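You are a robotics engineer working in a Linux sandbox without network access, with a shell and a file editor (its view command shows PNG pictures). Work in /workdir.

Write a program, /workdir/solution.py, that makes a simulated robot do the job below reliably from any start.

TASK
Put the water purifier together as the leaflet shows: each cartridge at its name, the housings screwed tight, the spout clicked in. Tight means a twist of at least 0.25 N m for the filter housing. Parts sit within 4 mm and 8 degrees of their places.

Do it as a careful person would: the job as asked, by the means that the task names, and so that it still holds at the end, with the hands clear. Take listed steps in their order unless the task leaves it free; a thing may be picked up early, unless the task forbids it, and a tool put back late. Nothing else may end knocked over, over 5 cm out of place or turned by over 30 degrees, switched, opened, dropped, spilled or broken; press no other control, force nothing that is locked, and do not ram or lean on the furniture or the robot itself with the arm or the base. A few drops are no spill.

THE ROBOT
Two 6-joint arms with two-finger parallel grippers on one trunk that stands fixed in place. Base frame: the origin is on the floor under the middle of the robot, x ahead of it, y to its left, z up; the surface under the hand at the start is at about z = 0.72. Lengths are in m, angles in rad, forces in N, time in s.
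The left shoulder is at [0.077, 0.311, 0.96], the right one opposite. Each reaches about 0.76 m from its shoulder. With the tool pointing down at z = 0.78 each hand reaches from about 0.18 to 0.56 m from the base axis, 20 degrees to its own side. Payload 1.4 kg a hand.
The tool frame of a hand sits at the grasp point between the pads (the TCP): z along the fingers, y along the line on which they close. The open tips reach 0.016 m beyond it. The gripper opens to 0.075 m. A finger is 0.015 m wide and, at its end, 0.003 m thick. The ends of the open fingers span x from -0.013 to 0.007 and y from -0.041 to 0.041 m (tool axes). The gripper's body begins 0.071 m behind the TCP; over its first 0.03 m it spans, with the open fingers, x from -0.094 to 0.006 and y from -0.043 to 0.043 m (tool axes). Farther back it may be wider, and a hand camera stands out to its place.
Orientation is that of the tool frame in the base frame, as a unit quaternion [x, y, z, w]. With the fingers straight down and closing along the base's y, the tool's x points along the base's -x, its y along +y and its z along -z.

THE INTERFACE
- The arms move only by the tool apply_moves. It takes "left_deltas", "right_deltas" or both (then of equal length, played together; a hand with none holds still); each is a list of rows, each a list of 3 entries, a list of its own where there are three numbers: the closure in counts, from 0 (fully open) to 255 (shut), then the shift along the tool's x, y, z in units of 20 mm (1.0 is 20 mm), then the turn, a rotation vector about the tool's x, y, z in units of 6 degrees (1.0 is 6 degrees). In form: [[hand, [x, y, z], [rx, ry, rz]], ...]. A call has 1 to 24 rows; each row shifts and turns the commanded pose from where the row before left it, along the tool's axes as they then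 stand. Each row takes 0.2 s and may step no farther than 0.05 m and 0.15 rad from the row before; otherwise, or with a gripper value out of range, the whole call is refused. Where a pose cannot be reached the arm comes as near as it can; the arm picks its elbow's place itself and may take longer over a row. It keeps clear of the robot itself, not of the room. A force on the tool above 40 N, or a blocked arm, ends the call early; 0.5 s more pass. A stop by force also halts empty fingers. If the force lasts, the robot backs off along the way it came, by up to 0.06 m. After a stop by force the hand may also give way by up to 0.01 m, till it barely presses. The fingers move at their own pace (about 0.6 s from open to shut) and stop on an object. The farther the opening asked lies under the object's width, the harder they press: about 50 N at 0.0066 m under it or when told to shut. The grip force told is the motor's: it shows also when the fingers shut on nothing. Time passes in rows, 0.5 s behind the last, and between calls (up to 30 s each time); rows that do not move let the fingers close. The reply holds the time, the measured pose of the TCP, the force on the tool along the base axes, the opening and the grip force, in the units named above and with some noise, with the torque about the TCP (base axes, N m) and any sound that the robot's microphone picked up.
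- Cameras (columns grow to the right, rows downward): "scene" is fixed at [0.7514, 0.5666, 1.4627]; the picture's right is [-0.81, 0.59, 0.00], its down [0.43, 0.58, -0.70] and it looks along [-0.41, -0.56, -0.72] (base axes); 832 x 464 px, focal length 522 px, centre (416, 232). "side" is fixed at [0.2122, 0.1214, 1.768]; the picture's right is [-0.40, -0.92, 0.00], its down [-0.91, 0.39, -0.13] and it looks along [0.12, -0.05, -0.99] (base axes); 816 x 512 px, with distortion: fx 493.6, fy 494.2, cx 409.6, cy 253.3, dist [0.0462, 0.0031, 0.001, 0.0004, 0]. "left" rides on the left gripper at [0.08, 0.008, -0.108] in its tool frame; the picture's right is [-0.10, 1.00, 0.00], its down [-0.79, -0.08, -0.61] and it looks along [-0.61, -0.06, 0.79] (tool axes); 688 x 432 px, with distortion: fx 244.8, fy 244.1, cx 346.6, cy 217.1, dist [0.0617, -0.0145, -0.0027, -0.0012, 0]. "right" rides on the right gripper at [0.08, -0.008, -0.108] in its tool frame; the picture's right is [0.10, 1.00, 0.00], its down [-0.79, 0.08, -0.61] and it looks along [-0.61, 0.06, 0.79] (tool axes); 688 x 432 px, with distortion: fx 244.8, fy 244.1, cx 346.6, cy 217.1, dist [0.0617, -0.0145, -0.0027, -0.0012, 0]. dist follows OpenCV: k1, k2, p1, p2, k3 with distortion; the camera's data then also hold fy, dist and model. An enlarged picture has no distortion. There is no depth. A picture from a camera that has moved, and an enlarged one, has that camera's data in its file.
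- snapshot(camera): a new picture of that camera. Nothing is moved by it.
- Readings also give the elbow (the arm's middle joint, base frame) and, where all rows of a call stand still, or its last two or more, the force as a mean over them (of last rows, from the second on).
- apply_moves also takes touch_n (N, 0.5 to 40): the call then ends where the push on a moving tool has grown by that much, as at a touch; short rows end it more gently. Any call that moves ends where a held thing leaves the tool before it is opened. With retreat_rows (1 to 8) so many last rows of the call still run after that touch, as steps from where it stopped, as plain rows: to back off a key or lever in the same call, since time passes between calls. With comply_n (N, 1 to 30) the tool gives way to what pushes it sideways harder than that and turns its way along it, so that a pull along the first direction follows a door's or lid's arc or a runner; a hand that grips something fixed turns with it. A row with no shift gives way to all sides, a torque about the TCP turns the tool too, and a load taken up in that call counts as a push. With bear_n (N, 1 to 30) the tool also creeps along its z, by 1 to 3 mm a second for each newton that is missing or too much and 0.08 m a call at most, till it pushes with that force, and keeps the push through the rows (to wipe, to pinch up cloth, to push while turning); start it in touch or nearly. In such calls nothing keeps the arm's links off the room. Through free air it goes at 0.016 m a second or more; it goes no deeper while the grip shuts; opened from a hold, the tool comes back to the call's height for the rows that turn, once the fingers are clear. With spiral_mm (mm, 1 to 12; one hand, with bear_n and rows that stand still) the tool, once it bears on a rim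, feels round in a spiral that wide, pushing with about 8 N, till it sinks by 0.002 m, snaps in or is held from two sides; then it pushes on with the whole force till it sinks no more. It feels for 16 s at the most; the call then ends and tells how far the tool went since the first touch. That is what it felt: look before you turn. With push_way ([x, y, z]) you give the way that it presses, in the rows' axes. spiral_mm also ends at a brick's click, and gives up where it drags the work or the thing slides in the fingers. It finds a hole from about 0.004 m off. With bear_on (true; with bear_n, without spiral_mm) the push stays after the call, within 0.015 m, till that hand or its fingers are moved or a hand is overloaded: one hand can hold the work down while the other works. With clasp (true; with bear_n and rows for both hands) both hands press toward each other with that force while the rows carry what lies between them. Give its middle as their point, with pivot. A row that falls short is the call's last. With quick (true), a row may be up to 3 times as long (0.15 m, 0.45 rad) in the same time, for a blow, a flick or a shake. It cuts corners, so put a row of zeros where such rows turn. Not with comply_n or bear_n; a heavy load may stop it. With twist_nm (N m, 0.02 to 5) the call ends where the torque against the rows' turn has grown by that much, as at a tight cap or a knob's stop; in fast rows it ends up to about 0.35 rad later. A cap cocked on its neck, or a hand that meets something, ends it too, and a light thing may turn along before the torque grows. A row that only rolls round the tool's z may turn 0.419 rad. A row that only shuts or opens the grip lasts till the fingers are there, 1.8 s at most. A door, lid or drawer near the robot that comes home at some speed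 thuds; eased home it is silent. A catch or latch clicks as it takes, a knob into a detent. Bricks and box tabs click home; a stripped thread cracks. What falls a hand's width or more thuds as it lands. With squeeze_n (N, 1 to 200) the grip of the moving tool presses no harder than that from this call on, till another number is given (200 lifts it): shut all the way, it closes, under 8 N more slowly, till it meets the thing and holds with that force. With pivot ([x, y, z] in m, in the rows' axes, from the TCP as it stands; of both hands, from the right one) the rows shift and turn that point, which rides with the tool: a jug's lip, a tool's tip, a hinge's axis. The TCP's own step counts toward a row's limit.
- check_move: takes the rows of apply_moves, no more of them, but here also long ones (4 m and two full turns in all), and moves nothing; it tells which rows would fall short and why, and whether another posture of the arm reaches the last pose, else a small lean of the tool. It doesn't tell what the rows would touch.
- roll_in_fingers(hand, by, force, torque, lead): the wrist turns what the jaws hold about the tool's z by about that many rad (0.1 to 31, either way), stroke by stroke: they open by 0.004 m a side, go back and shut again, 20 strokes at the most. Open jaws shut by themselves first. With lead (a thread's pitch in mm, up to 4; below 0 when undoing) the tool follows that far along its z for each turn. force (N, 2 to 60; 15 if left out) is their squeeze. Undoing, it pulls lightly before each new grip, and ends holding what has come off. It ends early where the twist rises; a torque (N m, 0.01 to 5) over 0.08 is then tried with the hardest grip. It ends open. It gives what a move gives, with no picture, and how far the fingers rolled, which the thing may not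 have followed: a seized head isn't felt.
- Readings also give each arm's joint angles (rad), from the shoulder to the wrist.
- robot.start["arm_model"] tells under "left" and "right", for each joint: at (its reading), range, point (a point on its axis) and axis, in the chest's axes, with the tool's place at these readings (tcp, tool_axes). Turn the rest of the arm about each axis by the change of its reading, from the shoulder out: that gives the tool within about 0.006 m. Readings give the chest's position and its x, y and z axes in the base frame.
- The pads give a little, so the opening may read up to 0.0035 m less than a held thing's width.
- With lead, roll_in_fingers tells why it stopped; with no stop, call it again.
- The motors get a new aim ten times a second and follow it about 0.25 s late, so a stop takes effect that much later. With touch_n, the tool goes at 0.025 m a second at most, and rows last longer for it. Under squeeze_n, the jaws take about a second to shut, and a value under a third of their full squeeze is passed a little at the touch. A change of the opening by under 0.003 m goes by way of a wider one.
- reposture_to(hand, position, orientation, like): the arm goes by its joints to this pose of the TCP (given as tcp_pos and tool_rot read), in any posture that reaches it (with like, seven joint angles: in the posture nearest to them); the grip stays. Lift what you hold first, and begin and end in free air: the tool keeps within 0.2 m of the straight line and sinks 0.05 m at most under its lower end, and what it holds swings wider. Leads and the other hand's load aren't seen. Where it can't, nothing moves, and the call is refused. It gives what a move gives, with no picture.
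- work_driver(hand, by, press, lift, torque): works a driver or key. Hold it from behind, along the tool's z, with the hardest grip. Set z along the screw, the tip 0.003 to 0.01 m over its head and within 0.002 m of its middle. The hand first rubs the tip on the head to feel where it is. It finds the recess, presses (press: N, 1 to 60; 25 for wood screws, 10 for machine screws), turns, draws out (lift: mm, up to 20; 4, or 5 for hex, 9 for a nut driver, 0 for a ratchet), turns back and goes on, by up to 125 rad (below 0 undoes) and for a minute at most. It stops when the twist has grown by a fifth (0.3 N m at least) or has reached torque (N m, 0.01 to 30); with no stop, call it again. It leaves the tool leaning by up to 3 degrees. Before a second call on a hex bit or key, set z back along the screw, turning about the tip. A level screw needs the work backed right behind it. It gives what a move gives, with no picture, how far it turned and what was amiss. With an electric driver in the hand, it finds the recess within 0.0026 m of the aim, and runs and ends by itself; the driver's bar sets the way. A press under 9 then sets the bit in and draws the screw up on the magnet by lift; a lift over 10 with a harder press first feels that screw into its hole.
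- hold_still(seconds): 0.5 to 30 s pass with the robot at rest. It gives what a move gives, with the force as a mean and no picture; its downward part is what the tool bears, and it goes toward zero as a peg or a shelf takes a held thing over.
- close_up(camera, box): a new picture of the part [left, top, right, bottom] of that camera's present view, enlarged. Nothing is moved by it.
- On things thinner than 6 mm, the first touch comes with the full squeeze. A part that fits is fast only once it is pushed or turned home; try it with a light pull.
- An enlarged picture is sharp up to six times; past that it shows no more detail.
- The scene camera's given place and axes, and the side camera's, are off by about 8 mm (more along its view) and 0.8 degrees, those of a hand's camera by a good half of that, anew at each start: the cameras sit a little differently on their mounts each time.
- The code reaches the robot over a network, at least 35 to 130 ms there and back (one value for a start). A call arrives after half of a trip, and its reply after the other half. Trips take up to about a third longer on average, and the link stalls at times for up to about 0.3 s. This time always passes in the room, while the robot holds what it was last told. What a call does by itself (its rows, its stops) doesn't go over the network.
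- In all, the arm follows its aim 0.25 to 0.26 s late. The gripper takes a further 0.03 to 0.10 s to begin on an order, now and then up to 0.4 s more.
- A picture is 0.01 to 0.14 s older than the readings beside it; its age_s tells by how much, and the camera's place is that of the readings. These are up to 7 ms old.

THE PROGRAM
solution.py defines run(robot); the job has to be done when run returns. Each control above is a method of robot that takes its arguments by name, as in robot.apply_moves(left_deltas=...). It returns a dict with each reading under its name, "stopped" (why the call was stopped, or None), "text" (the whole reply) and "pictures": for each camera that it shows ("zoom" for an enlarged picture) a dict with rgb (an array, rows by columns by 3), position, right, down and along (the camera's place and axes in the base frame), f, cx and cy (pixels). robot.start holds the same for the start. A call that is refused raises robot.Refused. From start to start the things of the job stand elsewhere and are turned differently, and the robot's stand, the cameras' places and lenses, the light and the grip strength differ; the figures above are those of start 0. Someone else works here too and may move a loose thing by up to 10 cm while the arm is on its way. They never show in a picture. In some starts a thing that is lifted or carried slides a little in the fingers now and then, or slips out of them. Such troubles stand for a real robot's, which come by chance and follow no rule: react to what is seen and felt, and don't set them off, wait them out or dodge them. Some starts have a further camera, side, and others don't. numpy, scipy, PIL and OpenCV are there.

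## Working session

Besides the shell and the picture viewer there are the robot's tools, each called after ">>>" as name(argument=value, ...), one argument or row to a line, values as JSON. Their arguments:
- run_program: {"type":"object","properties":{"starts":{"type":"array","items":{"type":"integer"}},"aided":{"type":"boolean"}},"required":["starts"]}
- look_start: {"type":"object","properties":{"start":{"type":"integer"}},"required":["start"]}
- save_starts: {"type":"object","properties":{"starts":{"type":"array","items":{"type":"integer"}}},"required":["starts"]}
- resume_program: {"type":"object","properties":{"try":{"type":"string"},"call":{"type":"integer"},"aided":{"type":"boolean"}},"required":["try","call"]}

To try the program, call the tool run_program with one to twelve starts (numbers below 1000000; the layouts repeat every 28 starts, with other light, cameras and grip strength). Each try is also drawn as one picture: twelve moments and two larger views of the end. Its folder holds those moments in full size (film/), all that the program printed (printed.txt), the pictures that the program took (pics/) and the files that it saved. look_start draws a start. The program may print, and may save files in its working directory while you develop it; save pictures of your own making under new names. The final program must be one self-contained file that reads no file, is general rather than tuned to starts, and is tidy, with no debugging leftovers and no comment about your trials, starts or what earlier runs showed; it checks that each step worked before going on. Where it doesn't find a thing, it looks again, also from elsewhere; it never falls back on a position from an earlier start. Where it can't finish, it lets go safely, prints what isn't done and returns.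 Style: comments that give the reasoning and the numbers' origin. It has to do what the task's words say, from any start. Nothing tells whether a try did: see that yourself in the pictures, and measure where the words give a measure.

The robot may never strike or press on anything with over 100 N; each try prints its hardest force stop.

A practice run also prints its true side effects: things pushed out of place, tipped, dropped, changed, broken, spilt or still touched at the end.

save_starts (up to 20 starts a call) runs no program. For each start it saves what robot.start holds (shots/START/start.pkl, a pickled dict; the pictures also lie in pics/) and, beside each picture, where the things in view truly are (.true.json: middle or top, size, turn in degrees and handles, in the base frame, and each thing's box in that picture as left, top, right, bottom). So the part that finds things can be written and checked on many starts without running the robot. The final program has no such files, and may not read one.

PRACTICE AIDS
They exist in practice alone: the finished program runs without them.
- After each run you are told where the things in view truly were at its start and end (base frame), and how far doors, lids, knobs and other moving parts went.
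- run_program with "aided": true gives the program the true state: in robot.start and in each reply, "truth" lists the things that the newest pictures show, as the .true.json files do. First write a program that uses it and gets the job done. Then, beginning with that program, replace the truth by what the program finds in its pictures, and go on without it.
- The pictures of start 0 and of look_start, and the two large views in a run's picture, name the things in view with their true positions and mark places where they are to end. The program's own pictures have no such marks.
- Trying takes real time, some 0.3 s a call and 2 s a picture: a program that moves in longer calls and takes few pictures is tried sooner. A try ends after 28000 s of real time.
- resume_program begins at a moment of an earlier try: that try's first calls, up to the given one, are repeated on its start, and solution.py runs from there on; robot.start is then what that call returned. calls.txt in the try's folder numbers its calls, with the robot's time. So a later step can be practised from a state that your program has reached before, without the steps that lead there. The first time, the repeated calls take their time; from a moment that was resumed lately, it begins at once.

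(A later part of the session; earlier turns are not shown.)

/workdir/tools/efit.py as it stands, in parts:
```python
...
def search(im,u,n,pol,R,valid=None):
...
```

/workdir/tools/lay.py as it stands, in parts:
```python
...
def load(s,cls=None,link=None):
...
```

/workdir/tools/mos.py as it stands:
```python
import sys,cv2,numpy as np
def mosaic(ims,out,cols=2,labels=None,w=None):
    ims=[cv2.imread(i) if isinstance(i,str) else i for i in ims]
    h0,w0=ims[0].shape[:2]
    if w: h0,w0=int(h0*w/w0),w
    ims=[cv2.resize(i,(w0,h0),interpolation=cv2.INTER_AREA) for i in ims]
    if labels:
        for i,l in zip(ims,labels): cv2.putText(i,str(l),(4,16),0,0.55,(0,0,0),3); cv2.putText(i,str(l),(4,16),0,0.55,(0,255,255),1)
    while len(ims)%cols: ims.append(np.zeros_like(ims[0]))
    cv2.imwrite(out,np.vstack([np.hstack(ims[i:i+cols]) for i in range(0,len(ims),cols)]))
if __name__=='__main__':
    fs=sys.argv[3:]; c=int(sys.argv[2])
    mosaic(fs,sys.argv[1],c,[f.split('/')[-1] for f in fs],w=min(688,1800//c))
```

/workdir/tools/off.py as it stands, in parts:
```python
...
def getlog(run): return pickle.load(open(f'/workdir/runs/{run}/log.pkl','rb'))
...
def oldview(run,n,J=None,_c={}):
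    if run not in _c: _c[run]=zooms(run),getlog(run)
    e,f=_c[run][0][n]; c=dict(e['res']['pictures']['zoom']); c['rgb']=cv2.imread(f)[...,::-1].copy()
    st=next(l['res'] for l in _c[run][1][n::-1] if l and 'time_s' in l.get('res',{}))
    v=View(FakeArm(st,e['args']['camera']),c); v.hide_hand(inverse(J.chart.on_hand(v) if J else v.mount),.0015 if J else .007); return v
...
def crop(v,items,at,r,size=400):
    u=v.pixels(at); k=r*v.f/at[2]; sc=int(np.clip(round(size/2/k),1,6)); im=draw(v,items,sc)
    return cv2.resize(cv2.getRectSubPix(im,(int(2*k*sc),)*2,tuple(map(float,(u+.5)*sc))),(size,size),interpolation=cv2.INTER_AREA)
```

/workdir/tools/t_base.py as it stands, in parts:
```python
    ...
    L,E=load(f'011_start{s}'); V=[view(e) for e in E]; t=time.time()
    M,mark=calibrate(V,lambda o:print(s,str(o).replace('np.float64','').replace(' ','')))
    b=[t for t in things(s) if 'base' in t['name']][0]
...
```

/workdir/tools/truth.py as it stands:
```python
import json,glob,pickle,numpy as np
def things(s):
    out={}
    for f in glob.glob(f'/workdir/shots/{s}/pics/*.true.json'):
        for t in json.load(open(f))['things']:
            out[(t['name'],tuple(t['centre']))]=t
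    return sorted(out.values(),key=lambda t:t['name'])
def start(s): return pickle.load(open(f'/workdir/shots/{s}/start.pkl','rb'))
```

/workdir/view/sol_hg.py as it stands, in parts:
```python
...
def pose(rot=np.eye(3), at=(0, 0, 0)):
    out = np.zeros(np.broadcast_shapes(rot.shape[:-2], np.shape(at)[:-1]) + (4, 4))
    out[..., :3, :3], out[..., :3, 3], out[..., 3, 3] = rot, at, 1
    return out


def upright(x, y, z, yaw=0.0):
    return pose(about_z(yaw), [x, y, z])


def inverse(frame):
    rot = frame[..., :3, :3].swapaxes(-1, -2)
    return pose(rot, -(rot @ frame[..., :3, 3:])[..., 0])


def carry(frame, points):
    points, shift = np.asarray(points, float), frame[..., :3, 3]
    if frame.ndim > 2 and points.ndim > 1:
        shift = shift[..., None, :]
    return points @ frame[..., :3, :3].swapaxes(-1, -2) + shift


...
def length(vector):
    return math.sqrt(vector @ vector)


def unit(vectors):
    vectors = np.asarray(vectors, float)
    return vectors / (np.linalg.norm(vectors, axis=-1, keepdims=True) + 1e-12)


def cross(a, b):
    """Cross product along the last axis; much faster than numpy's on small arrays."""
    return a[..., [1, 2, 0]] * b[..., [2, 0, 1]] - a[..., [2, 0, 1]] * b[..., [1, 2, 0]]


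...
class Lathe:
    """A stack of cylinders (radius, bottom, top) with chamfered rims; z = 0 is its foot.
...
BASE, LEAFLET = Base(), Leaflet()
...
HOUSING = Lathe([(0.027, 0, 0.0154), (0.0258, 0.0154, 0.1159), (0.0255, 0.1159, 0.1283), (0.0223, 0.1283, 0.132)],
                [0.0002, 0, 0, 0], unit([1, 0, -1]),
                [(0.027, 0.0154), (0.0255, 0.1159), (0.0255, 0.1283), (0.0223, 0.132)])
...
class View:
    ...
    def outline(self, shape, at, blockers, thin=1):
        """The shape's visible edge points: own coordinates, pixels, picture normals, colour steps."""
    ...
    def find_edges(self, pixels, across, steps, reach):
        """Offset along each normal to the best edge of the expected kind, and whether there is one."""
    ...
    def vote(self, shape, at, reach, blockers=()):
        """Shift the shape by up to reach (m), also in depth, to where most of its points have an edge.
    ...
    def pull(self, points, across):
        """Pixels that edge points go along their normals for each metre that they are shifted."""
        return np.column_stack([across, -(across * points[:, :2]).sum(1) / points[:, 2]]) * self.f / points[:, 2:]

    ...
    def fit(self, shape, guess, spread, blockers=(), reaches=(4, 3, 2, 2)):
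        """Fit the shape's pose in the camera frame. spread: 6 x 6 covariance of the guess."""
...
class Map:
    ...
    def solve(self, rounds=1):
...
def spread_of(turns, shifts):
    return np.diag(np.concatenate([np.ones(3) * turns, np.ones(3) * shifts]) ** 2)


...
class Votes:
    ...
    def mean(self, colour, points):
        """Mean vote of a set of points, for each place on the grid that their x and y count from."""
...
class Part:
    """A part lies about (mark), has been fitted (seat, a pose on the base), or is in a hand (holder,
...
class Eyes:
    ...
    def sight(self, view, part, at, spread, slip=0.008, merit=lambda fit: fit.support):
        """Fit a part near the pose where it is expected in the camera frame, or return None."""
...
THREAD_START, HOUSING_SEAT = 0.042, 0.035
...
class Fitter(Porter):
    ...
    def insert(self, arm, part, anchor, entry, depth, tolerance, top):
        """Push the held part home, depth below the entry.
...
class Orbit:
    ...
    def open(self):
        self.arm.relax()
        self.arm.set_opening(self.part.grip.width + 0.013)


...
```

```bash
cd /workdir; cat > tools/hs.py <<'E'
exec(open('/workdir/tools/off.py').read())
import re
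def T(l):
    T=l.get('res',{}).get('truth') or []
    return [t for v in T.values() for t in v] if isinstance(T,dict) else T
C=[]
for run in ['030_start%d'%s for s in(0,1,2,3,4,5,7,8,9,10,11,12)]:
    F=pickle.load(open(f'runs/{run}/fits.pkl','rb')); N=open(f'runs/{run}/notes.txt').read().split('\n'); L=getlog(run)
    seat={int(t.split()[0]):t for t in N if 'examine housing' in t and re.search(r' 0\.82[18]\] ',t)}
    for n,t in seat.items():
        b=[at for k,tt,at in F if k==n and 'observe base' in tt]; h=[at for k,tt,at in F if k==n and 'observe housing' in tt]
        if not b or not h or L[n]['name']!='close_up': continue
        tr=T(L[n]); B=[x for j in range(n,n-200,-1) for x in T(L[j]) if x['name']=='purifier base'][0]
        Bp=upright(*B['centre'][:2],.72,math.radians(B['yaw']))
        p=np.array(re.findall(r'\[([^\]]*)\]',t)[0].split(),float)
        H=[]
        for j in range(n,n-400,-1):
            for x in T(L[j]):
                if x['name']=='filter housing':
                    c=carry(inverse(Bp),x['centre'])
                    k=int(np.argmin([np.hypot(*(c[:2]-q)) for q in BASE.necks]))
                    if np.hypot(*(c[:2]-BASE.necks[k]))<.02 and c[2]<.125 and k not in [a[0] for a in H]: H.append((k,c,x['tilt']))
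        rel=inverse(b[0])@h[0]; k=int(np.argmin([np.hypot(*(rel[:2,3]-q)) for q in BASE.necks]))
        if k not in [a[0] for a in H]: continue
        C.append(dict(run=run,n=n,base=b[0],h=h[0],k=k,H=H,z=HOUSING_SEAT if '0.821]' in t else THREAD_START,v=oldview(run,n),old=[x for x in N if x.startswith('%d SITS'%n)][:1]))
        C[-1]['v'].arm=None
pickle.dump(C,open('/tmp/hs.pkl','wb')); print(len(C))
E
export OMP_NUM_THREADS=1; python3 tools/hs.py
cat > tools/hs2.py <<'E'
exec(open('/workdir/tools/off.py').read())
C=pickle.load(open('/tmp/hs.pkl','rb'))
class E0(Eyes):
    def __init__(s): pass
    def screens(s,v,part,at): return s.S
J=E0()
for c in C:
    v=c['v']; me=[a for a in c['H'] if a[0]==c['k']][0]
    def S(b,skip=None): return [x for k,p,t in c['H'] if k!=skip for x in HOUSING.screens(b@upright(*BASE.necks[k],p[2]-.066))]
    J.S=S(c['base']); fb=J.sight(v,Part('b',BASE),c['base'],spread_of(.03,.004),.008)
    b=fb.pose if fb else c['base']; seat=upright(*BASE.necks[c['k']],c['z'])
    J.S=S(b,c['k'])+BASE.screens(b); fh=J.sight(v,Part('h',HOUSING),b@seat,spread_of([.034,.034,.2],.006),.012)
    o=inverse(b@seat)@fh.pose if fh else None
    print(c['run'][9:],c['n'],'%.3f'%c['z'],'true',np.round((me[1]-[*BASE.necks[c['k']],c['z']+.066])*1e3),me[2],'base',fb and (round(fb.support,2),fb.count),'h',fh and '%.2f %d mid %s tilt %.1f'%(fh.support,fh.count,np.round((carry(o,Z*.066)-Z*.066)*1e3,1),np.degrees(length(o[:2,2]))),'eye',np.round(inverse(b@seat)[:3,3]*1e2))
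E
python3 tools/hs2.py | sed 's/np.float64//g'
```

```text
170
0 414 0.042 true [-0.  0. -0.] 0 base ((0.98), 42) h 0.82 283 mid [ 0.7  0.8 -2.4] tilt 0.4 eye [-13.  -3.  23.]
0 498 0.035 true [ 0.  0. -0.] 0 base None h 0.81 294 mid [-0.3  0.2 -1.1] tilt 0.1 eye [-2.  8. 29.]
0 522 0.042 true [ 4. -0.  1.] 2 base ((0.98), 82) h 0.82 284 mid [ 6.6 -2.1 -1.3] tilt 2.9 eye [-13.  -4.  24.]
0 596 0.035 true [ 0.  0. -0.] 0 base ((1.0), 77) h 0.84 307 mid [ 0.1 -0.1 -1.7] tilt 0.2 eye [-8. -3. 28.]
0 599 0.035 true [ 0.  0. -0.] 0 base ((0.76), 178) h 0.86 305 mid [-0.5 -1.9 -3.2] tilt 1.0 eye [ 2. 14. 34.]
0 629 0.042 true [ 1.  0. -0.] 0 base ((0.98), 100) h 0.79 283 mid [ 0.9 -0.9 -2.3] tilt 0.7 eye [-10.  -5.  26.]
0 632 0.042 true [ 1.  0. -0.] 0 base ((0.97), 56) h 0.78 280 mid [ 1.5 -2.6 -0.9] tilt 2.2 eye [ 1. 11. 34.]
0 704 0.035 true [ 0.  1. -0.] 0 base ((1.0), 98) h 0.82 302 mid [ 0.8  0.  -3.3] tilt 0.2 eye [-9. -1. 28.]
1 592 0.042 true [-4. -2.  2.] 1 base ((0.94), 82) h 0.78 273 mid [-1.9 -2.7 -1.5] tilt 0.8 eye [-13.  -5.  25.]
1 594 0.042 true [-4. -2.  2.] 1 base ((0.67), 128) h None eye [ 5. -2. 36.]
1 598 0.042 true [-4. -2.  2.] 1 base ((0.71), 127) h 0.80 276 mid [-3.4 -4.7 -1.3] tilt 1.6 eye [-10.  14.  33.]
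1 623 0.042 true [-4. -2.  2.] 1 base ((0.97), 83) h 0.77 270 mid [-1.8 -2.9 -1.5] tilt 1.1 eye [-14.  -4.  24.]
1 625 0.042 true [-4. -2.  2.] 1 base ((0.65), 123) h None eye [ 5. -2. 36.]
1 629 0.042 true [-4. -2.  2.] 1 base ((0.73), 172) h 0.82 278 mid [-3.3 -5.1 -2.2] tilt 1.7 eye [-7. 16. 33.]
1 654 0.042 true [-4. -3.  2.] 1 base ((0.96), 82) h 0.83 281 mid [-1.6 -3.5 -1.3] tilt 1.1 eye [-14.  -3.  24.]
1 656 0.042 true [-4. -3.  2.] 1 base ((0.66), 127) h None eye [ 5. -2. 36.]
1 660 0.042 true [-4. -3.  2.] 1 base ((0.7), 167) h 0.83 282 mid [-2.9 -5.8 -2.2] tilt 1.9 eye [-7. 16. 34.]
1 688 0.042 true [ 0.  0. -0.] 0 base ((0.69), 80) h 0.79 274 mid [ 0.6  0.6 -0.8] tilt 1.1 eye [ -8. -11.  25.]
1 690 0.042 true [ 0.  0. -0.] 0 base ((0.69), 134) h None eye [ 5. -2. 36.]
1 694 0.042 true [ 0.  0. -0.] 0 base ((0.72), 128) h 0.84 289 mid [ 0.7 -2.2 -2.8] tilt 1.3 eye [-10.  14.  34.]
1 728 0.042 true [-1. -0. -0.] 0 base ((0.71), 80) h 0.78 271 mid [ 0.5  0.4 -0.7] tilt 1.1 eye [ -8. -11.  25.]
1 730 0.042 true [-1. -0. -0.] 0 base ((0.7), 133) h None eye [ 5. -2. 36.]
1 734 0.042 true [-1. -0. -0.] 0 base ((0.71), 130) h 0.83 288 mid [ 0.7 -1.8 -2.5] tilt 1.2 eye [-8. 15. 34.]
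1 762 0.042 true [ 0. -0. -0.] 0 base ((0.68), 79) h 0.78 271 mid [ 0.5  0.4 -0.8] tilt 1.0 eye [ -8. -11.  25.]
1 764 0.042 true [ 0. -0. -0.] 0 base ((0.7), 132) h 0.66 231 mid [-0.4  0.1 -3.8] tilt 0.2 eye [ 5. -2. 36.]
1 768 0.042 true [ 0. -0. -0.] 0 base ((0.74), 136) h 0.83 283 mid [ 0.7 -2.2 -2.8] tilt 1.3 eye [-9. 15. 34.]
1 797 0.042 true [-5. -2.  1.] 3 base ((0.73), 83) h None eye [ -8. -11.  25.]
1 799 0.042 true [-5. -2.  1.] 3 base None h None eye [ 6. -1. 36.]
1 803 0.042 true [-5. -2.  1.] 3 base ((0.76), 139) h 0.85 309 mid [-4.4 -5.  -2. ] tilt 3.4 eye [-8. 15. 34.]
1 864 0.042 true [-5. -2.  1.] 3 base None h None eye [ 6. -1. 36.]
1 868 0.042 true [-5. -2.  1.] 3 base ((0.78), 120) h 0.82 293 mid [-4.5 -4.8 -3.2] tilt 3.4 eye [-10.  13.  34.]
1 943 0.035 true [ 1. -0. -0.] 0 base ((0.98), 86) h 0.76 282 mid [ 0.6 -1.3 -2.8] tilt 1.3 eye [-8. -6. 29.]
1 1029 0.042 true [-4. -2.  1.] 2 base ((0.81), 55) h None eye [-11.  -5.  27.]
1 1031 0.042 true [-4. -2.  1.] 2 base ((1.0), 46) h 0.67 239 mid [-4.3 -1.7 -4.3] tilt 1.9 eye [ 6.  1. 36.]
1 1035 0.042 true [-4. -2.  1.] 2 base ((0.86), 37) h 0.85 295 mid [-2.9 -6.4 -1.6] tilt 3.4 eye [-4. 18. 35.]
1 1104 0.042 true [-4. -2.  1.] 2 base ((1.0), 42) h None eye [ 6.  1. 36.]
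1 1108 0.042 true [-4. -2.  1.] 2 base ((0.86), 38) h 0.84 291 mid [-2.6 -5.8 -0.8] tilt 3.3 eye [-4. 18. 35.]
1 1181 0.042 true [-4. -2.  1.] 2 base None h None eye [-3.  6. 36.]
1 1183 0.042 true [-4. -2.  1.] 2 base ((0.94), 47) h 0.73 263 mid [-3.8 -1.2 -2.6] tilt 2.0 eye [  4. -15.  36.]
1 1185 0.042 true [-4. -2.  1.] 2 base ((1.0), 45) h 0.69 233 mid [-5.  -2.1 -2.3] tilt 2.4 eye [14. -1. 36.]
1 1272 0.042 true [-4. -2.  1.] 2 base None h None eye [-3.  6. 36.]
1 1274 0.042 true [-4. -2.  1.] 2 base ((0.94), 51) h 0.74 265 mid [-3.9 -1.1 -2.6] tilt 2.1 eye [  4. -16.  36.]
1 1276 0.042 true [-4. -2.  1.] 2 base ((1.0), 42) h 0.69 242 mid [-6.2 -2.4 -2.6] tilt 2.9 eye [13. -1. 36.]
2 395 0.042 true [ 1. -0. -0.] 0 base None h 0.85 270 mid [-0.3 -2.3 -0.4] tilt 0.9 eye [12. 10. 21.]
2 483 0.035 true [-0.  0. -0.] 0 base ((0.7), 55) h 0.83 289 mid [-0.6  0.2 -2. ] tilt 0.5 eye [ 9.  9. 24.]
2 520 0.042 true [-0.  0. -0.] 0 base None h 0.77 259 mid [-1.1 -1.2 -0.2] tilt 0.6 eye [12.  7. 24.]
2 524 0.042 true [-0.  0. -0.] 0 base ((0.74), 180) h 0.79 284 mid [-0.9  0.8 -3.5] tilt 1.0 eye [ 3. -8. 35.]
2 596 0.035 true [-0.  0. -0.] 0 base ((0.73), 72) h 0.81 297 mid [-0.1  0.  -1.5] tilt 0.2 eye [ 7.  8. 27.]
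2 625 0.042 true [-0. -0. -0.] 0 base ((1.0), 33) h 0.72 237 mid [-0.9 -0.2 -0.4] tilt 0.8 eye [11. 10. 21.]
2 628 0.042 true [-0. -0. -0.] 0 base ((0.95), 126) h 0.74 264 mid [-1.   0.3 -2.1] tilt 0.9 eye [ -1. -10.  34.]
2 699 0.035 true [-0. -0. -0.] 0 base ((0.98), 123) h 0.81 295 mid [-0.7  0.2 -1.8] tilt 0.3 eye [ 7. -2. 29.]
3 412 0.042 true [-0. -0. -0.] 0 base None h 0.86 289 mid [-0.3 -0.8  1.4] tilt 0.7 eye [16.  7. 15.]
3 526 0.035 true [ 1. -0. -0.] 0 base None h 0.86 289 mid [-0.3 -1.7 -1.1] tilt 1.3 eye [14. 10. 19.]
3 555 0.042 true [ 1. -0. -0.] 0 base None h 0.76 257 mid [-0.8 -1.8 -0.4] tilt 0.8 eye [13.  8. 21.]
3 639 0.035 true [ 1. -0. -0.] 0 base None h 0.79 274 mid [-0.7 -1.8 -3.6] tilt 0.5 eye [10. 10. 25.]
3 642 0.035 true [ 1. -0. -0.] 0 base ((0.73), 126) h 0.81 294 mid [-0.5  0.4 -1.9] tilt 0.2 eye [ 13. -10.  36.]
3 712 0.042 true [-0. -0. -0.] 0 base ((0.99), 159) h 0.77 267 mid [-1.1  0.5 -1.8] tilt 0.6 eye [13. -6. 25.]
3 715 0.042 true [-0. -0. -0.] 0 base ((0.87), 93) h 0.75 268 mid [-0.1 -0.1 -2.9] tilt 0.1 eye [ 1. 11. 34.]
3 746 0.042 true [-0. -0. -0.] 0 base ((0.98), 161) h 0.77 266 mid [-1.1  0.3 -1.8] tilt 0.6 eye [13. -6. 24.]
3 816 0.035 true [-0. -1. -0.] 0 base ((0.96), 120) h 0.84 307 mid [-0.2 -0.1 -0.9] tilt 0.1 eye [ 3.  8. 30.]
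4 583 0.042 true [ 0.  1. -0.] 0 base None h 0.84 292 mid [-0.7 -1.2  0. ] tilt 0.7 eye [  3. -13.  24.]
4 653 0.035 true [ 0.  1. -0.] 0 base ((0.8), 44) h 0.83 307 mid [ 1.1  2.7 -2.7] tilt 1.9 eye [ 8. -8. 27.]
4 683 0.042 true [ 0.  0. -0.] 0 base ((0.95), 56) h 0.71 225 mid [-1.4  0.8 -2.3] tilt 1.1 eye [11. -6. 23.]
4 685 0.042 true [ 0.  0. -0.] 0 base None h 0.74 263 mid [ 0.5  0.8 -2.1] tilt 0.6 eye [ -4. -11.  34.]
4 753 0.035 true [ 0.  0. -0.] 0 base ((1.0), 84) h 0.74 270 mid [-0.4  1.5 -3.9] tilt 1.3 eye [ 8.  4. 28.]
4 756 0.035 true [ 0.  0. -0.] 0 base None h 0.74 264 mid [ 0.6  1.1 -3.1] tilt 0.5 eye [ -4. -11.  35.]
4 810 0.042 true [ 0.  0. -0.] 0 base ((0.96), 151) h 0.73 252 mid [-0.6  0.5 -1.4] tilt 0.4 eye [11. -6. 24.]
4 812 0.042 true [ 0.  0. -0.] 0 base ((1.0), 41) h 0.81 288 mid [ 0.2  0.1 -2.3] tilt 0.2 eye [-5. -6. 34.]
5 334 0.042 true [-0.  1. -0.] 0 base ((0.66), 103) h 0.86 285 mid [-0.2 -2.1 -1. ] tilt 1.2 eye [ 5. 15. 21.]
5 415 0.035 true [-0.  1. -0.] 0 base ((0.69), 107) h 0.86 298 mid [ 0.2 -1.8 -2.3] tilt 0.7 eye [ 5. 13. 24.]
5 445 0.042 true [ 0.  0. -0.] 0 base ((0.67), 132) h 0.81 275 mid [ 0.  -0.8 -0.9] tilt 0.9 eye [ 2. 14. 24.]
5 515 0.035 true [ 0.  0. -0.] 0 base None h 0.84 305 mid [ 0.2 -0.3 -1.5] tilt 0.1 eye [-3.  8. 29.]
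5 543 0.042 true [ 0. -0. -0.] 0 base ((0.98), 134) h 0.81 273 mid [-0.  -0.6 -0.6] tilt 0.9 eye [-1. 14. 24.]
5 613 0.035 true [ 0. -0. -0.] 0 base ((1.0), 67) h 0.83 303 mid [-0.5  0.3 -1.9] tilt 0.3 eye [ 8.  4. 29.]
7 400 0.042 true [-1. -0. -0.] 0 base ((0.94), 32) h 0.77 218 mid [-0.4  0.1 -1.2] tilt 0.5 eye [10. -8. 21.]
7 473 0.035 true [ 0. -1. -0.] 0 base ((0.69), 115) h 0.86 316 mid [ 0.6  0.  -2.4] tilt 0.3 eye [-4.  8. 29.]
7 505 0.035 true [ 0. -1. -0.] 0 base ((1.0), 46) h 0.82 302 mid [ 0.4  0.4 -2.7] tilt 0.7 eye [ 8. -4. 28.]
7 540 0.042 true [ 3. -4.  2.] 1 base ((0.92), 56) h 0.70 240 mid [ 1.8 -1.8 -1.2] tilt 0.5 eye [13. -6. 24.]
7 544 0.042 true [ 3. -4.  2.] 1 base ((0.8), 172) h 0.84 295 mid [ 4.8 -2.5 -1.9] tilt 1.1 eye [-13.  -3.  35.]
7 578 0.042 true [ 4. -5.  2.] 2 base ((0.95), 57) h 0.72 245 mid [ 2.  -2.8 -1.9] tilt 0.8 eye [12. -7. 24.]
7 582 0.042 true [ 4. -5.  2.] 2 base ((0.77), 174) h 0.85 299 mid [ 5.2 -3.6 -2.2] tilt 2.2 eye [-13.  -3.  35.]
7 586 0.042 true [ 4. -5.  2.] 2 base ((0.8), 203) h 0.86 293 mid [ 3.8 -1.7 -2.7] tilt 1.5 eye [  1. -16.  34.]
7 635 0.042 true [ 2. -5.  2.] 2 base ((0.67), 110) h 0.86 295 mid [ 2.3 -2.7 -1.1] tilt 0.6 eye [  6. -13.  24.]
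7 639 0.042 true [ 2. -5.  2.] 2 base ((0.72), 173) h 0.83 288 mid [ 3.3 -4.2 -1.8] tilt 1.8 eye [-13.  -3.  35.]
7 675 0.042 true [-1.  0. -0.] 0 base None h 0.82 281 mid [-0.2  1.5 -0.7] tilt 0.2 eye [  5. -12.  24.]
7 743 0.035 true [-1.  0. -0.] 0 base ((0.78), 107) h 0.84 304 mid [ 0.1  0.2 -2.3] tilt 0.3 eye [-8. -3. 28.]
7 778 0.042 true [-0. -0. -0.] 0 base ((0.97), 122) h 0.72 243 mid [-1.7  1.5 -2.5] tilt 1.4 eye [12. -6. 24.]
7 780 0.042 true [-0. -0. -0.] 0 base ((1.0), 62) h 0.75 266 mid [ 0.4  0.4 -3.2] tilt 0.3 eye [-5. -9. 34.]
7 850 0.035 true [-0.  1. -0.] 0 base ((1.0), 49) h 0.79 288 mid [-0.2  1.6 -2.8] tilt 0.9 eye [-6. -5. 29.]
8 330 0.042 true [ 0.  1. -0.] 0 base ((0.98), 171) h 0.79 273 mid [-0.8  1.2 -1.7] tilt 1.1 eye [  9. -10.  24.]
8 404 0.035 true [-1.  0. -0.] 0 base ((0.68), 206) h 0.78 287 mid [ 0.1 -0.5 -2.4] tilt 0.5 eye [-3.  9. 29.]
8 406 0.035 true [-1.  0. -0.] 0 base ((0.91), 59) h 0.84 299 mid [ 0.8  1.2 -2.2] tilt 1.0 eye [-10.  -9.  35.]
8 457 0.042 true [-0. -0. -0.] 0 base ((0.93), 57) h 0.74 257 mid [ 1.8  1.2 -2.4] tilt 1.0 eye [-12.  -6.  24.]
8 459 0.042 true [-0. -0. -0.] 0 base ((0.67), 114) h 0.78 279 mid [-0.4  0.8 -3.6] tilt 0.5 eye [ 5. -8. 35.]
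8 530 0.035 true [ 1. -1. -0.] 0 base ((1.0), 54) h 0.81 297 mid [ 0.9  1.6 -1.3] tilt 1.2 eye [-7.  5. 29.]
8 576 0.042 true [-2. -4.  1.] 2 base ((0.94), 102) h 0.78 286 mid [-1.3 -3.6 -1.7] tilt 2.1 eye [-11.  -5.  27.]
8 578 0.042 true [-2. -4.  1.] 2 base ((0.91), 31) h 0.66 235 mid [-1.6 -3.6 -2.3] tilt 1.6 eye [ 7. -2. 35.]
8 581 0.042 true [-2. -4.  1.] 2 base ((0.96), 22) h 0.69 246 mid [-0.7 -3.9 -2. ] tilt 2.3 eye [-9.  6. 36.]
8 641 0.042 true [-2. -4.  1.] 2 base ((0.91), 29) h 0.68 239 mid [-1.5 -3.4 -2.2] tilt 1.5 eye [ 7. -1. 35.]
8 643 0.042 true [-2. -4.  1.] 2 base ((0.98), 113) h None eye [-15.  -2.  33.]
8 645 0.042 true [-2. -4.  1.] 2 base ((1.0), 72) h 0.68 235 mid [-2.3 -4.9 -1.2] tilt 0.4 eye [ -4. -11.  34.]
8 705 0.042 true [-2. -4.  1.] 2 base ((0.94), 31) h 0.68 238 mid [-1.6 -3.5 -2.3] tilt 1.6 eye [ 7. -1. 35.]
8 707 0.042 true [-2. -4.  1.] 2 base ((0.97), 112) h None eye [-15.  -2.  33.]
8 709 0.042 true [-2. -4.  1.] 2 base ((1.0), 72) h 0.68 238 mid [-2.3 -4.7 -1.2] tilt 0.3 eye [ -4. -11.  35.]
8 769 0.042 true [-2. -4.  1.] 2 base ((0.87), 40) h 0.67 236 mid [-1.8 -0.  -2.8] tilt 1.2 eye [ 6. -0. 35.]
8 771 0.042 true [-2. -4.  1.] 2 base ((0.94), 125) h 0.80 284 mid [-0.  -3.6 -3.6] tilt 1.8 eye [-18.   1.  34.]
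8 842 0.035 true [ 0.  0. -0.] 0 base ((1.0), 74) h 0.78 290 mid [ 0.6  0.4 -3.1] tilt 0.2 eye [-7. -7. 30.]
9 487 0.042 true [-0.  0. -0.] 0 base None h 0.86 270 mid [0.3 0.3 0.2] tilt 0.8 eye [16.  7. 15.]
9 593 0.035 true [-0.  0. -0.] 0 base None h 0.90 304 mid [-1.3 -1.2 -2. ] tilt 0.9 eye [14. 10. 20.]
9 623 0.042 true [4. 4. 1.] 2 base None h 0.75 261 mid [4.1 1.6 0.2] tilt 1.5 eye [11.  8. 24.]
9 627 0.042 true [4. 4. 1.] 2 base ((0.72), 153) h 0.83 299 mid [ 3.   5.4 -2.3] tilt 2.3 eye [ 13. -16.  36.]
9 632 0.042 true [4. 4. 1.] 2 base ((0.76), 171) h 0.76 271 mid [ 4.2  3.1 -1.2] tilt 2.0 eye [ 5. 10. 35.]
9 694 0.042 true [4. 4. 1.] 2 base ((0.74), 167) h 0.77 273 mid [ 4.3  3.2 -1.2] tilt 2.1 eye [ 5. 10. 35.]
9 699 0.042 true [4. 4. 1.] 2 base ((0.76), 170) h 0.82 299 mid [ 3.4  5.4 -1.8] tilt 2.6 eye [ 13. -16.  36.]
9 703 0.042 true [4. 4. 1.] 2 base ((0.83), 144) h 0.81 279 mid [ 2.3  3.9 -3.3] tilt 2.2 eye [22.  2. 33.]
9 742 0.042 true [-0.  0. -0.] 0 base ((0.66), 83) h 0.81 282 mid [ 0.4 -1.6 -2. ] tilt 0.9 eye [ 6. 11. 24.]
9 744 0.042 true [-0.  0. -0.] 0 base ((0.79), 117) h 0.84 305 mid [-2.4 -0.7 -5.8] tilt 0.6 eye [16. -1. 34.]
9 812 0.035 true [-0.  0. -0.] 0 base ((0.82), 70) h 0.79 289 mid [-0.7  0.9 -0.8] tilt 0.6 eye [ 8.  9. 28.]
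9 816 0.035 true [-0.  0. -0.] 0 base ((0.73), 164) h 0.86 313 mid [-1.5  1.7 -3.8] tilt 1.0 eye [ 13. -16.  37.]
9 881 0.042 true [-4. -2.  2.] 0 base ((1.0), 36) h 0.76 246 mid [-5.5 -1.8 -1.2] tilt 0.8 eye [12.  5. 24.]
9 883 0.042 true [-4. -2.  2.] 0 base ((0.82), 109) h 0.73 255 mid [-2.9 -2.1 -5.6] tilt 0.9 eye [-4. 10. 35.]
9 888 0.042 true [-4. -2.  2.] 0 base ((0.93), 130) h 0.81 295 mid [-5.   0.2 -1.7] tilt 0.9 eye [  5. -16.  36.]
9 949 0.042 true [-4. -2.  2.] 0 base ((0.87), 175) h 0.80 279 mid [-4.5  0.1 -1.6] tilt 0.9 eye [ 7.  0. 35.]
9 951 0.042 true [-4. -2.  2.] 0 base ((0.97), 85) h 0.86 296 mid [-4.2 -3.5 -2.1] tilt 0.9 eye [ 0. 18. 34.]
9 1024 0.042 true [-0. -0. -0.] 0 base ((1.0), 133) h 0.76 263 mid [-1.5  0.6 -2.3] tilt 0.8 eye [13. -3. 24.]
9 1099 0.035 true [-0. -0. -0.] 0 base ((0.95), 203) h 0.83 303 mid [-0.3  0.3 -1.8] tilt 0.1 eye [ 7. -3. 29.]
10 466 0.042 true [ 1. -0. -0.] 0 base ((0.96), 78) h 0.79 276 mid [ 1.6 -0.1 -2. ] tilt 0.7 eye [-15.   1.  23.]
10 537 0.035 true [-0. -1. -0.] 0 base ((1.0), 86) h 0.79 294 mid [ 0.9  0.2 -3. ] tilt 0.5 eye [-12.   2.  27.]
10 587 0.042 true [ 0. -0. -0.] 0 base ((0.96), 91) h 0.77 268 mid [ 2.1 -0.5 -2.2] tilt 0.7 eye [-14.   1.  24.]
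10 656 0.035 true [ 0. -0. -0.] 0 base ((0.78), 106) h 0.82 277 mid [ 0.2  0.8 -1.3] tilt 0.5 eye [-7. -6. 29.]
10 711 0.042 true [ 0. -0. -0.] 0 base ((0.96), 103) h 0.81 275 mid [ 1.8 -0.5 -2. ] tilt 0.9 eye [-14.   1.  24.]
10 782 0.035 true [ 0. -0. -0.] 0 base ((0.99), 107) h 0.79 293 mid [ 0.6  0.8 -3.5] tilt 0.9 eye [-10.   2.  29.]
11 623 0.042 true [ 4. -3.  2.] 1 base ((0.93), 124) h None eye [ 6.  2. 35.]
11 685 0.042 true [ 4. -3.  2.] 1 base ((0.92), 123) h None eye [ 6.  2. 35.]
11 687 0.042 true [ 4. -3.  2.] 1 base ((0.74), 170) h 0.80 266 mid [ 4.7  0.4 -3.1] tilt 1.4 eye [ -5. -18.  34.]
11 689 0.042 true [ 4. -3.  2.] 1 base ((0.84), 69) h 0.77 278 mid [ 3.8 -1.4 -0.7] tilt 0.8 eye [ 10. -10.  35.]
11 789 0.042 true [-0.  0. -0.] 0 base ((0.95), 128) h None eye [ 6.  2. 35.]
11 791 0.042 true [-0.  0. -0.] 0 base ((0.75), 174) h 0.81 273 mid [ 0.7  2.5 -4.1] tilt 1.4 eye [ -5. -18.  34.]
11 864 0.035 true [-0.  0. -0.] 0 base ((1.0), 96) h 0.76 268 mid [-1.3 -0.5 -4.6] tilt 0.4 eye [ 9. -1. 28.]
11 866 0.035 true [-0.  0. -0.] 0 base ((0.75), 185) h 0.85 292 mid [ 0.7  2.9 -4.8] tilt 1.0 eye [ -4. -18.  35.]
11 926 0.042 true [-1. -4.  2.] 0 base ((0.99), 124) h 0.71 241 mid [-3.  -3.7 -1.5] tilt 1.0 eye [13. -4. 24.]
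11 928 0.042 true [-1. -4.  2.] 0 base ((0.98), 62) h 0.71 247 mid [-0.9 -4.4 -3.6] tilt 0.5 eye [-8. -3. 35.]
11 931 0.042 true [-1. -4.  2.] 0 base ((0.81), 94) h 0.68 224 mid [-1.  -4.6 -2.4] tilt 0.6 eye [ 6.  6. 35.]
11 1003 0.042 true [-1. -4.  2.] 0 base ((1.0), 65) h 0.70 241 mid [-0.6 -3.8 -3.3] tilt 0.6 eye [-8. -2. 35.]
11 1005 0.042 true [-1. -4.  2.] 0 base ((0.87), 141) h 0.68 235 mid [-2.8 -3.8 -3.4] tilt 1.2 eye [14.  3. 34.]
11 1007 0.042 true [-1. -4.  2.] 0 base ((0.94), 136) h 0.77 280 mid [-1.5 -1.9 -3.2] tilt 1.3 eye [  6. -15.  35.]
11 1067 0.042 true [-1. -4.  2.] 0 base ((1.0), 60) h 0.71 244 mid [-0.7 -3.9 -3.4] tilt 0.6 eye [-8. -2. 35.]
11 1069 0.042 true [-1. -4.  2.] 0 base ((0.89), 146) h 0.69 239 mid [-3.1 -3.7 -4.1] tilt 1.2 eye [14.  3. 34.]
11 1071 0.042 true [-1. -4.  2.] 0 base ((0.93), 135) h 0.78 281 mid [-1.7 -2.  -3.2] tilt 1.2 eye [  6. -15.  35.]
11 1143 0.042 true [-1. -4.  2.] 0 base ((0.97), 60) h 0.70 242 mid [-0.8 -4.  -3.1] tilt 0.5 eye [-8. -2. 35.]
11 1145 0.042 true [-1. -4.  2.] 0 base ((0.9), 147) h 0.68 236 mid [-3.1 -3.8 -4. ] tilt 1.2 eye [14.  3. 34.]
11 1147 0.042 true [-1. -4.  2.] 0 base ((0.93), 136) h 0.78 281 mid [-1.7 -1.9 -3.2] tilt 1.3 eye [  6. -15.  35.]
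11 1173 0.042 true [-0. -4.  2.] 1 base ((0.94), 68) h 0.73 270 mid [ 0.4 -3.1 -0.9] tilt 0.6 eye [ -5. -10.  27.]
11 1175 0.042 true [-0. -4.  2.] 1 base ((0.92), 83) h None eye [ 6.  4. 34.]
11 1177 0.042 true [-0. -4.  2.] 1 base ((0.92), 112) h 0.80 286 mid [-1.7 -1.2 -4.2] tilt 0.7 eye [ 10. -13.  35.]
11 1204 0.042 true [ 0.  0. -0.] 0 base ((0.92), 89) h 0.71 253 mid [ 1.4 -0.7 -2.2] tilt 0.8 eye [ -5. -11.  26.]
11 1207 0.042 true [ 0.  0. -0.] 0 base ((0.86), 101) h 0.70 244 mid [-0.1 -0.1 -4.2] tilt 0.3 eye [ 6.  7. 35.]
11 1209 0.042 true [ 0.  0. -0.] 0 base ((0.92), 134) h 0.70 200 mid [-1.   1.6 -3.5] tilt 1.0 eye [ 13. -12.  35.]
11 1240 0.042 true [ 0. -4.  1.] 2 base ((0.88), 66) h 0.73 260 mid [ 2.4 -2.9 -1.4] tilt 1.4 eye [ -5. -10.  27.]
11 1243 0.042 true [ 0. -4.  1.] 2 base ((0.85), 98) h 0.72 245 mid [ 0.9 -4.  -3.3] tilt 1.4 eye [ 6.  7. 35.]
11 1245 0.042 true [ 0. -4.  1.] 2 base ((0.95), 139) h 0.75 217 mid [-1.  -1.4 -4.6] tilt 0.5 eye [ 13. -12.  35.]
11 1308 0.042 true [ 0. -4.  1.] 2 base ((0.95), 54) h 0.73 255 mid [ 0.9 -3.5 -3.7] tilt 1.4 eye [-8. -2. 35.]
12 393 0.042 true [-0.  0. -0.] 0 base ((1.0), 29) h 0.87 269 mid [-1.4  1.7 -1.1] tilt 1.1 eye [ 12. -12.  18.]
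12 492 0.035 true [-0.  0. -0.] 0 base ((0.87), 33) h 0.88 302 mid [-2.   2.2 -2.9] tilt 1.3 eye [ 12. -11.  23.]
12 533 0.042 true [ 2. -5.  2.] 0 base ((0.97), 61) h 0.77 252 mid [ 1.2 -3.4 -0.6] tilt 0.4 eye [13. -9. 22.]
12 569 0.042 true [ 1.  0. -0.] 0 base ((0.97), 63) h 0.75 256 mid [-1.4  1.3 -2.2] tilt 0.7 eye [ 13. -10.  22.]
12 651 0.035 true [-0.  0. -0.] 0 base ((0.86), 68) h 0.80 280 mid [-0.4  1.2 -2.6] tilt 0.7 eye [ 10. -11.  25.]
12 727 0.042 true [-0. -0. -0.] 0 base ((0.98), 143) h 0.69 241 mid [-1.2  1.3 -2.3] tilt 0.9 eye [12. -8. 24.]
12 729 0.042 true [-0. -0. -0.] 0 base ((0.99), 116) h 0.80 288 mid [ 0.7  1.8 -2.8] tilt 1.3 eye [ -4. -13.  36.]
12 799 0.035 true [-0. -0. -0.] 0 base ((0.98), 184) h 0.84 309 mid [-0.2  0.7 -2.4] tilt 0.2 eye [  6. -10.  28.]
```

```bash
cd /workdir; cat > tools/hs3.py <<'E'
exec(open('/workdir/tools/off.py').read())
C=pickle.load(open('/tmp/hs.pkl','rb'))
ims=[]
for key in [('030_start12',727),('030_start1',690),('030_start5',613),('030_start11',1207)]:
    c=[c for c in C if (c['run'],c['n'])==key][0]; v=c['v']
    f=v.fit(HOUSING,v.vote(HOUSING,c['h'],.003),spread_of(.02,.004))
    ims.append(crop(v,[(HOUSING,f.pose)],carry(f.pose,Z*.08),.055,690))
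cv2.imwrite('view/a.png',np.vstack([np.hstack(ims[:2]),np.hstack(ims[2:])]))
E
python3 tools/hs3.py; python3 -c "
import sys; sys.path.insert(0,'tools')
from truth import *
print([t for t in things(0) if 'housing' in t['name']][0])"
```

```text
{'name': 'filter housing', 'centre': [0.33, -0.253, 0.794], 'size': [0.054, 0.054, 0.132], 'yaw': -94.0, 'tilt': 0, 'foot_top_z': [0.728, 0.86]}
```

View /workdir/view/a.png

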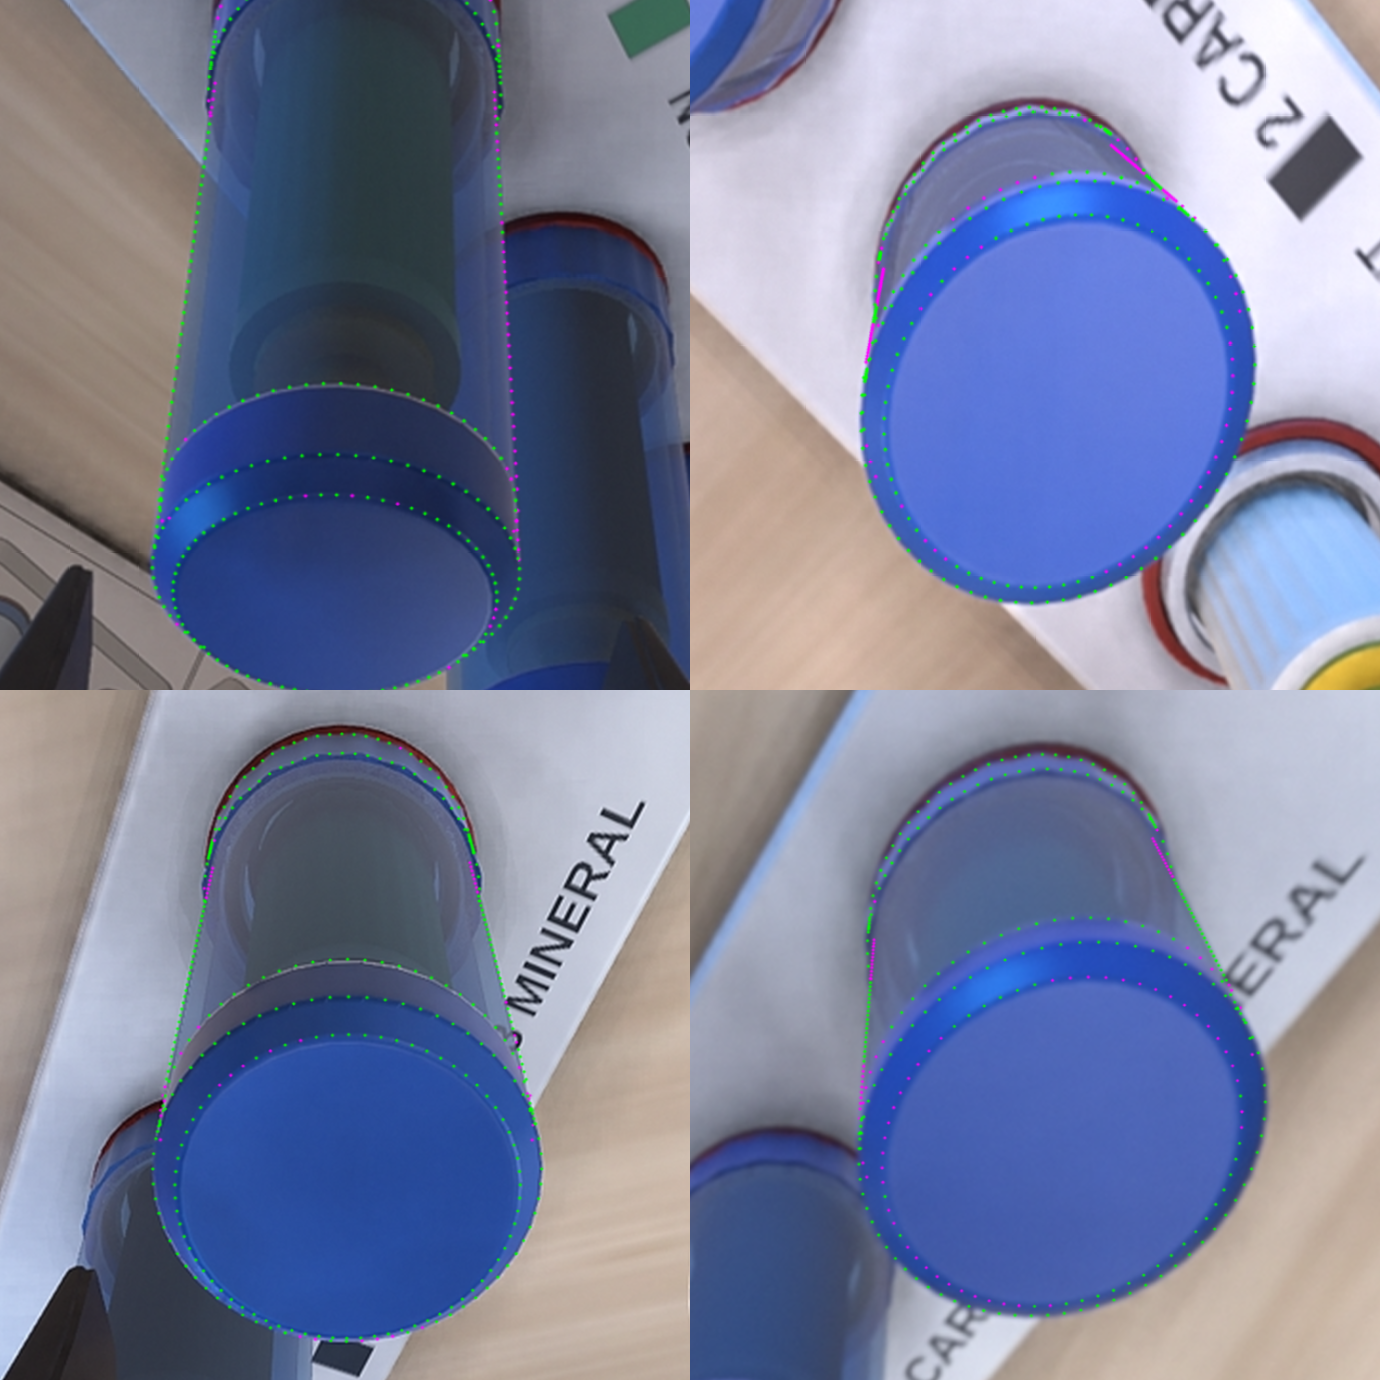

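```bash
cd /workdir; cat > tools/hs4.py <<'E'
exec(open('/workdir/tools/off.py').read())
C=pickle.load(open('/tmp/hs.pkl','rb'))
if not os.path.exists('/tmp/hh.pkl'):
    H=[]
    for run in ['030_start%d'%s for s in(0,1,2,3,4,5,7,8,9,10,11,12)]:
        F=[f for f in pickle.load(open(f'runs/{run}/fits.pkl','rb')) if 'held housing' in f[1] and 'None' not in f[1]]
        for n,t,at in F[::max(1,len(F)//8)]:
            v=oldview(run,n); v.arm=None; H.append(dict(run=run,n=n,v=v,h=at))
    pickle.dump(H,open('/tmp/hh.pkl','wb'))
H=pickle.load(open('/tmp/hh.pkl','rb'))
names='r_collar h_collar r_flank r_capb h_capb r_capt h_capt r_top r_foot'.split()
p=np.array([.027,.0154,.0258,.0255,.1159,.0255,.1283,.0223,.027])
def build(p):
    return Lathe([(p[0],0,p[1]),(p[2],p[1],p[4]),(p[5],p[4],p[6]),(p[7],p[6],.132)],[.0002,0,0,0],unit([1,0,-1]),[(p[0],p[1]),(p[3],p[4]),(p[5],p[6]),(p[7],.132)])
for label,V in(('seated',C[::2]),('held',H),('all',C[::2]+H)):
  q=p.copy()
  for it in range(4):
    S=build(q); A=np.eye(9)/.001**2; A[0,0]=1/.00001**2; b=A@(p-q); sup=[]
    for c in V:
        v=c['v']; v.edges={}; f=v.fit(S,v.vote(S,c['h'],.002),spread_of(.02,.004))
        if not f or f.support<.55: continue
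        own,px,ac,sp=v.outline(S,f.pose,()); off,ok=v.find_edges(px,ac,sp,3); sup.append(f.support)
        pts=carry(f.pose,own); pull=v.pull(pts,ac); z=own[:,2]; rad=(pull*(unit(own*[1,1,0])@f.pose[:3,:3].T)).sum(1); ax=pull@f.pose[:3,2]
        e=1e-5; D=np.zeros((len(z),9)); at=lambda h:abs(z-h)<e
        D[:,8]=rad*(z<.0003); D[:,0]=rad*((z>=.0003)&(z<q[1]+e)); D[:,1]=ax*at(q[1]); D[:,2]=rad*((z>q[1]+e)&(z<q[4]-e)); D[:,3]=rad*at(q[4]); D[:,4]=ax*at(q[4])
        D[:,5]=rad*((z>q[4]+e)&(z<q[6]+e)); D[:,6]=ax*at(q[6]); D[:,7]=rad*at(.132)
        E=np.column_stack([cross(pts-f.pose[:3,3],pull),pull,np.ones(len(z))]); w=ok/(1+(off/1)**2)/.35**2/10
        P=np.diag([1/.1**2]*3+[1/.05**2]*3+[1/.3**2]); M=np.linalg.inv(E.T@(w[:,None]*E)+P); G=D.T@(w[:,None]*E)
        A+=D.T@(w[:,None]*D)-G@M@G.T; b+=D.T@(w*off)-G@M@(E.T@(w*off))
    d=np.linalg.solve(A,b); q=q+1.3*d*(np.arange(9)<8)
    print(label,len(sup),'%.3f'%np.mean(sup),' '.join('%s %.2f'%(n,x*1e3) for n,x in zip(names,q)),'foot %.2f'%(d[8]*1e3))
E
python3 tools/hs4.py
```

```text
seated 62 0.780 r_collar 27.01 h_collar 16.40 r_flank 25.82 r_capb 25.50 h_capb 115.87 r_capt 25.54 h_capt 128.03 r_top 22.30 r_foot 27.00 foot 0.01
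seated 63 0.796 r_collar 27.01 h_collar 16.65 r_flank 25.83 r_capb 25.52 h_capb 115.79 r_capt 25.57 h_capt 127.91 r_top 22.30 r_foot 27.00 foot -0.02
seated 63 0.796 r_collar 27.01 h_collar 16.97 r_flank 25.83 r_capb 25.53 h_capb 115.74 r_capt 25.59 h_capt 127.85 r_top 22.30 r_foot 27.00 foot -0.06
seated 63 0.794 r_collar 27.01 h_collar 17.10 r_flank 25.83 r_capb 25.54 h_capb 115.71 r_capt 25.60 h_capt 127.83 r_top 22.29 r_foot 27.00 foot -0.06
held 127 0.808 r_collar 26.99 h_collar 15.91 r_flank 25.86 r_capb 25.40 h_capb 115.67 r_capt 25.57 h_capt 128.18 r_top 22.30 r_foot 27.00 foot -0.09
held 127 0.813 r_collar 27.00 h_collar 16.04 r_flank 25.88 r_capb 25.35 h_capb 115.56 r_capt 25.62 h_capt 128.13 r_top 22.32 r_foot 27.00 foot -0.09
held 127 0.805 r_collar 27.00 h_collar 16.09 r_flank 25.89 r_capb 25.38 h_capb 115.54 r_capt 25.66 h_capt 128.11 r_top 22.34 r_foot 27.00 foot -0.11
held 127 0.803 r_collar 27.00 h_collar 16.11 r_flank 25.90 r_capb 25.40 h_capb 115.54 r_capt 25.67 h_capt 128.10 r_top 22.36 r_foot 27.00 foot -0.11
all 189 0.799 r_collar 27.01 h_collar 15.96 r_flank 25.86 r_capb 25.52 h_capb 115.76 r_capt 25.59 h_capt 128.13 r_top 22.34 r_foot 27.00 foot -0.03
all 189 0.805 r_collar 27.01 h_collar 16.11 r_flank 25.88 r_capb 25.53 h_capb 115.68 r_capt 25.62 h_capt 128.04 r_top 22.36 r_foot 27.00 foot -0.04
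all 189 0.800 r_collar 27.01 h_collar 16.16 r_flank 25.88 r_capb 25.52 h_capb 115.65 r_capt 25.63 h_capt 128.01 r_top 22.35 r_foot 27.00 foot -0.06
all 189 0.799 r_collar 27.01 h_collar 16.18 r_flank 25.88 r_capb 25.52 h_capb 115.64 r_capt 25.64 h_capt 127.99 r_top 22.34 r_foot 27.00 foot -0.06
```

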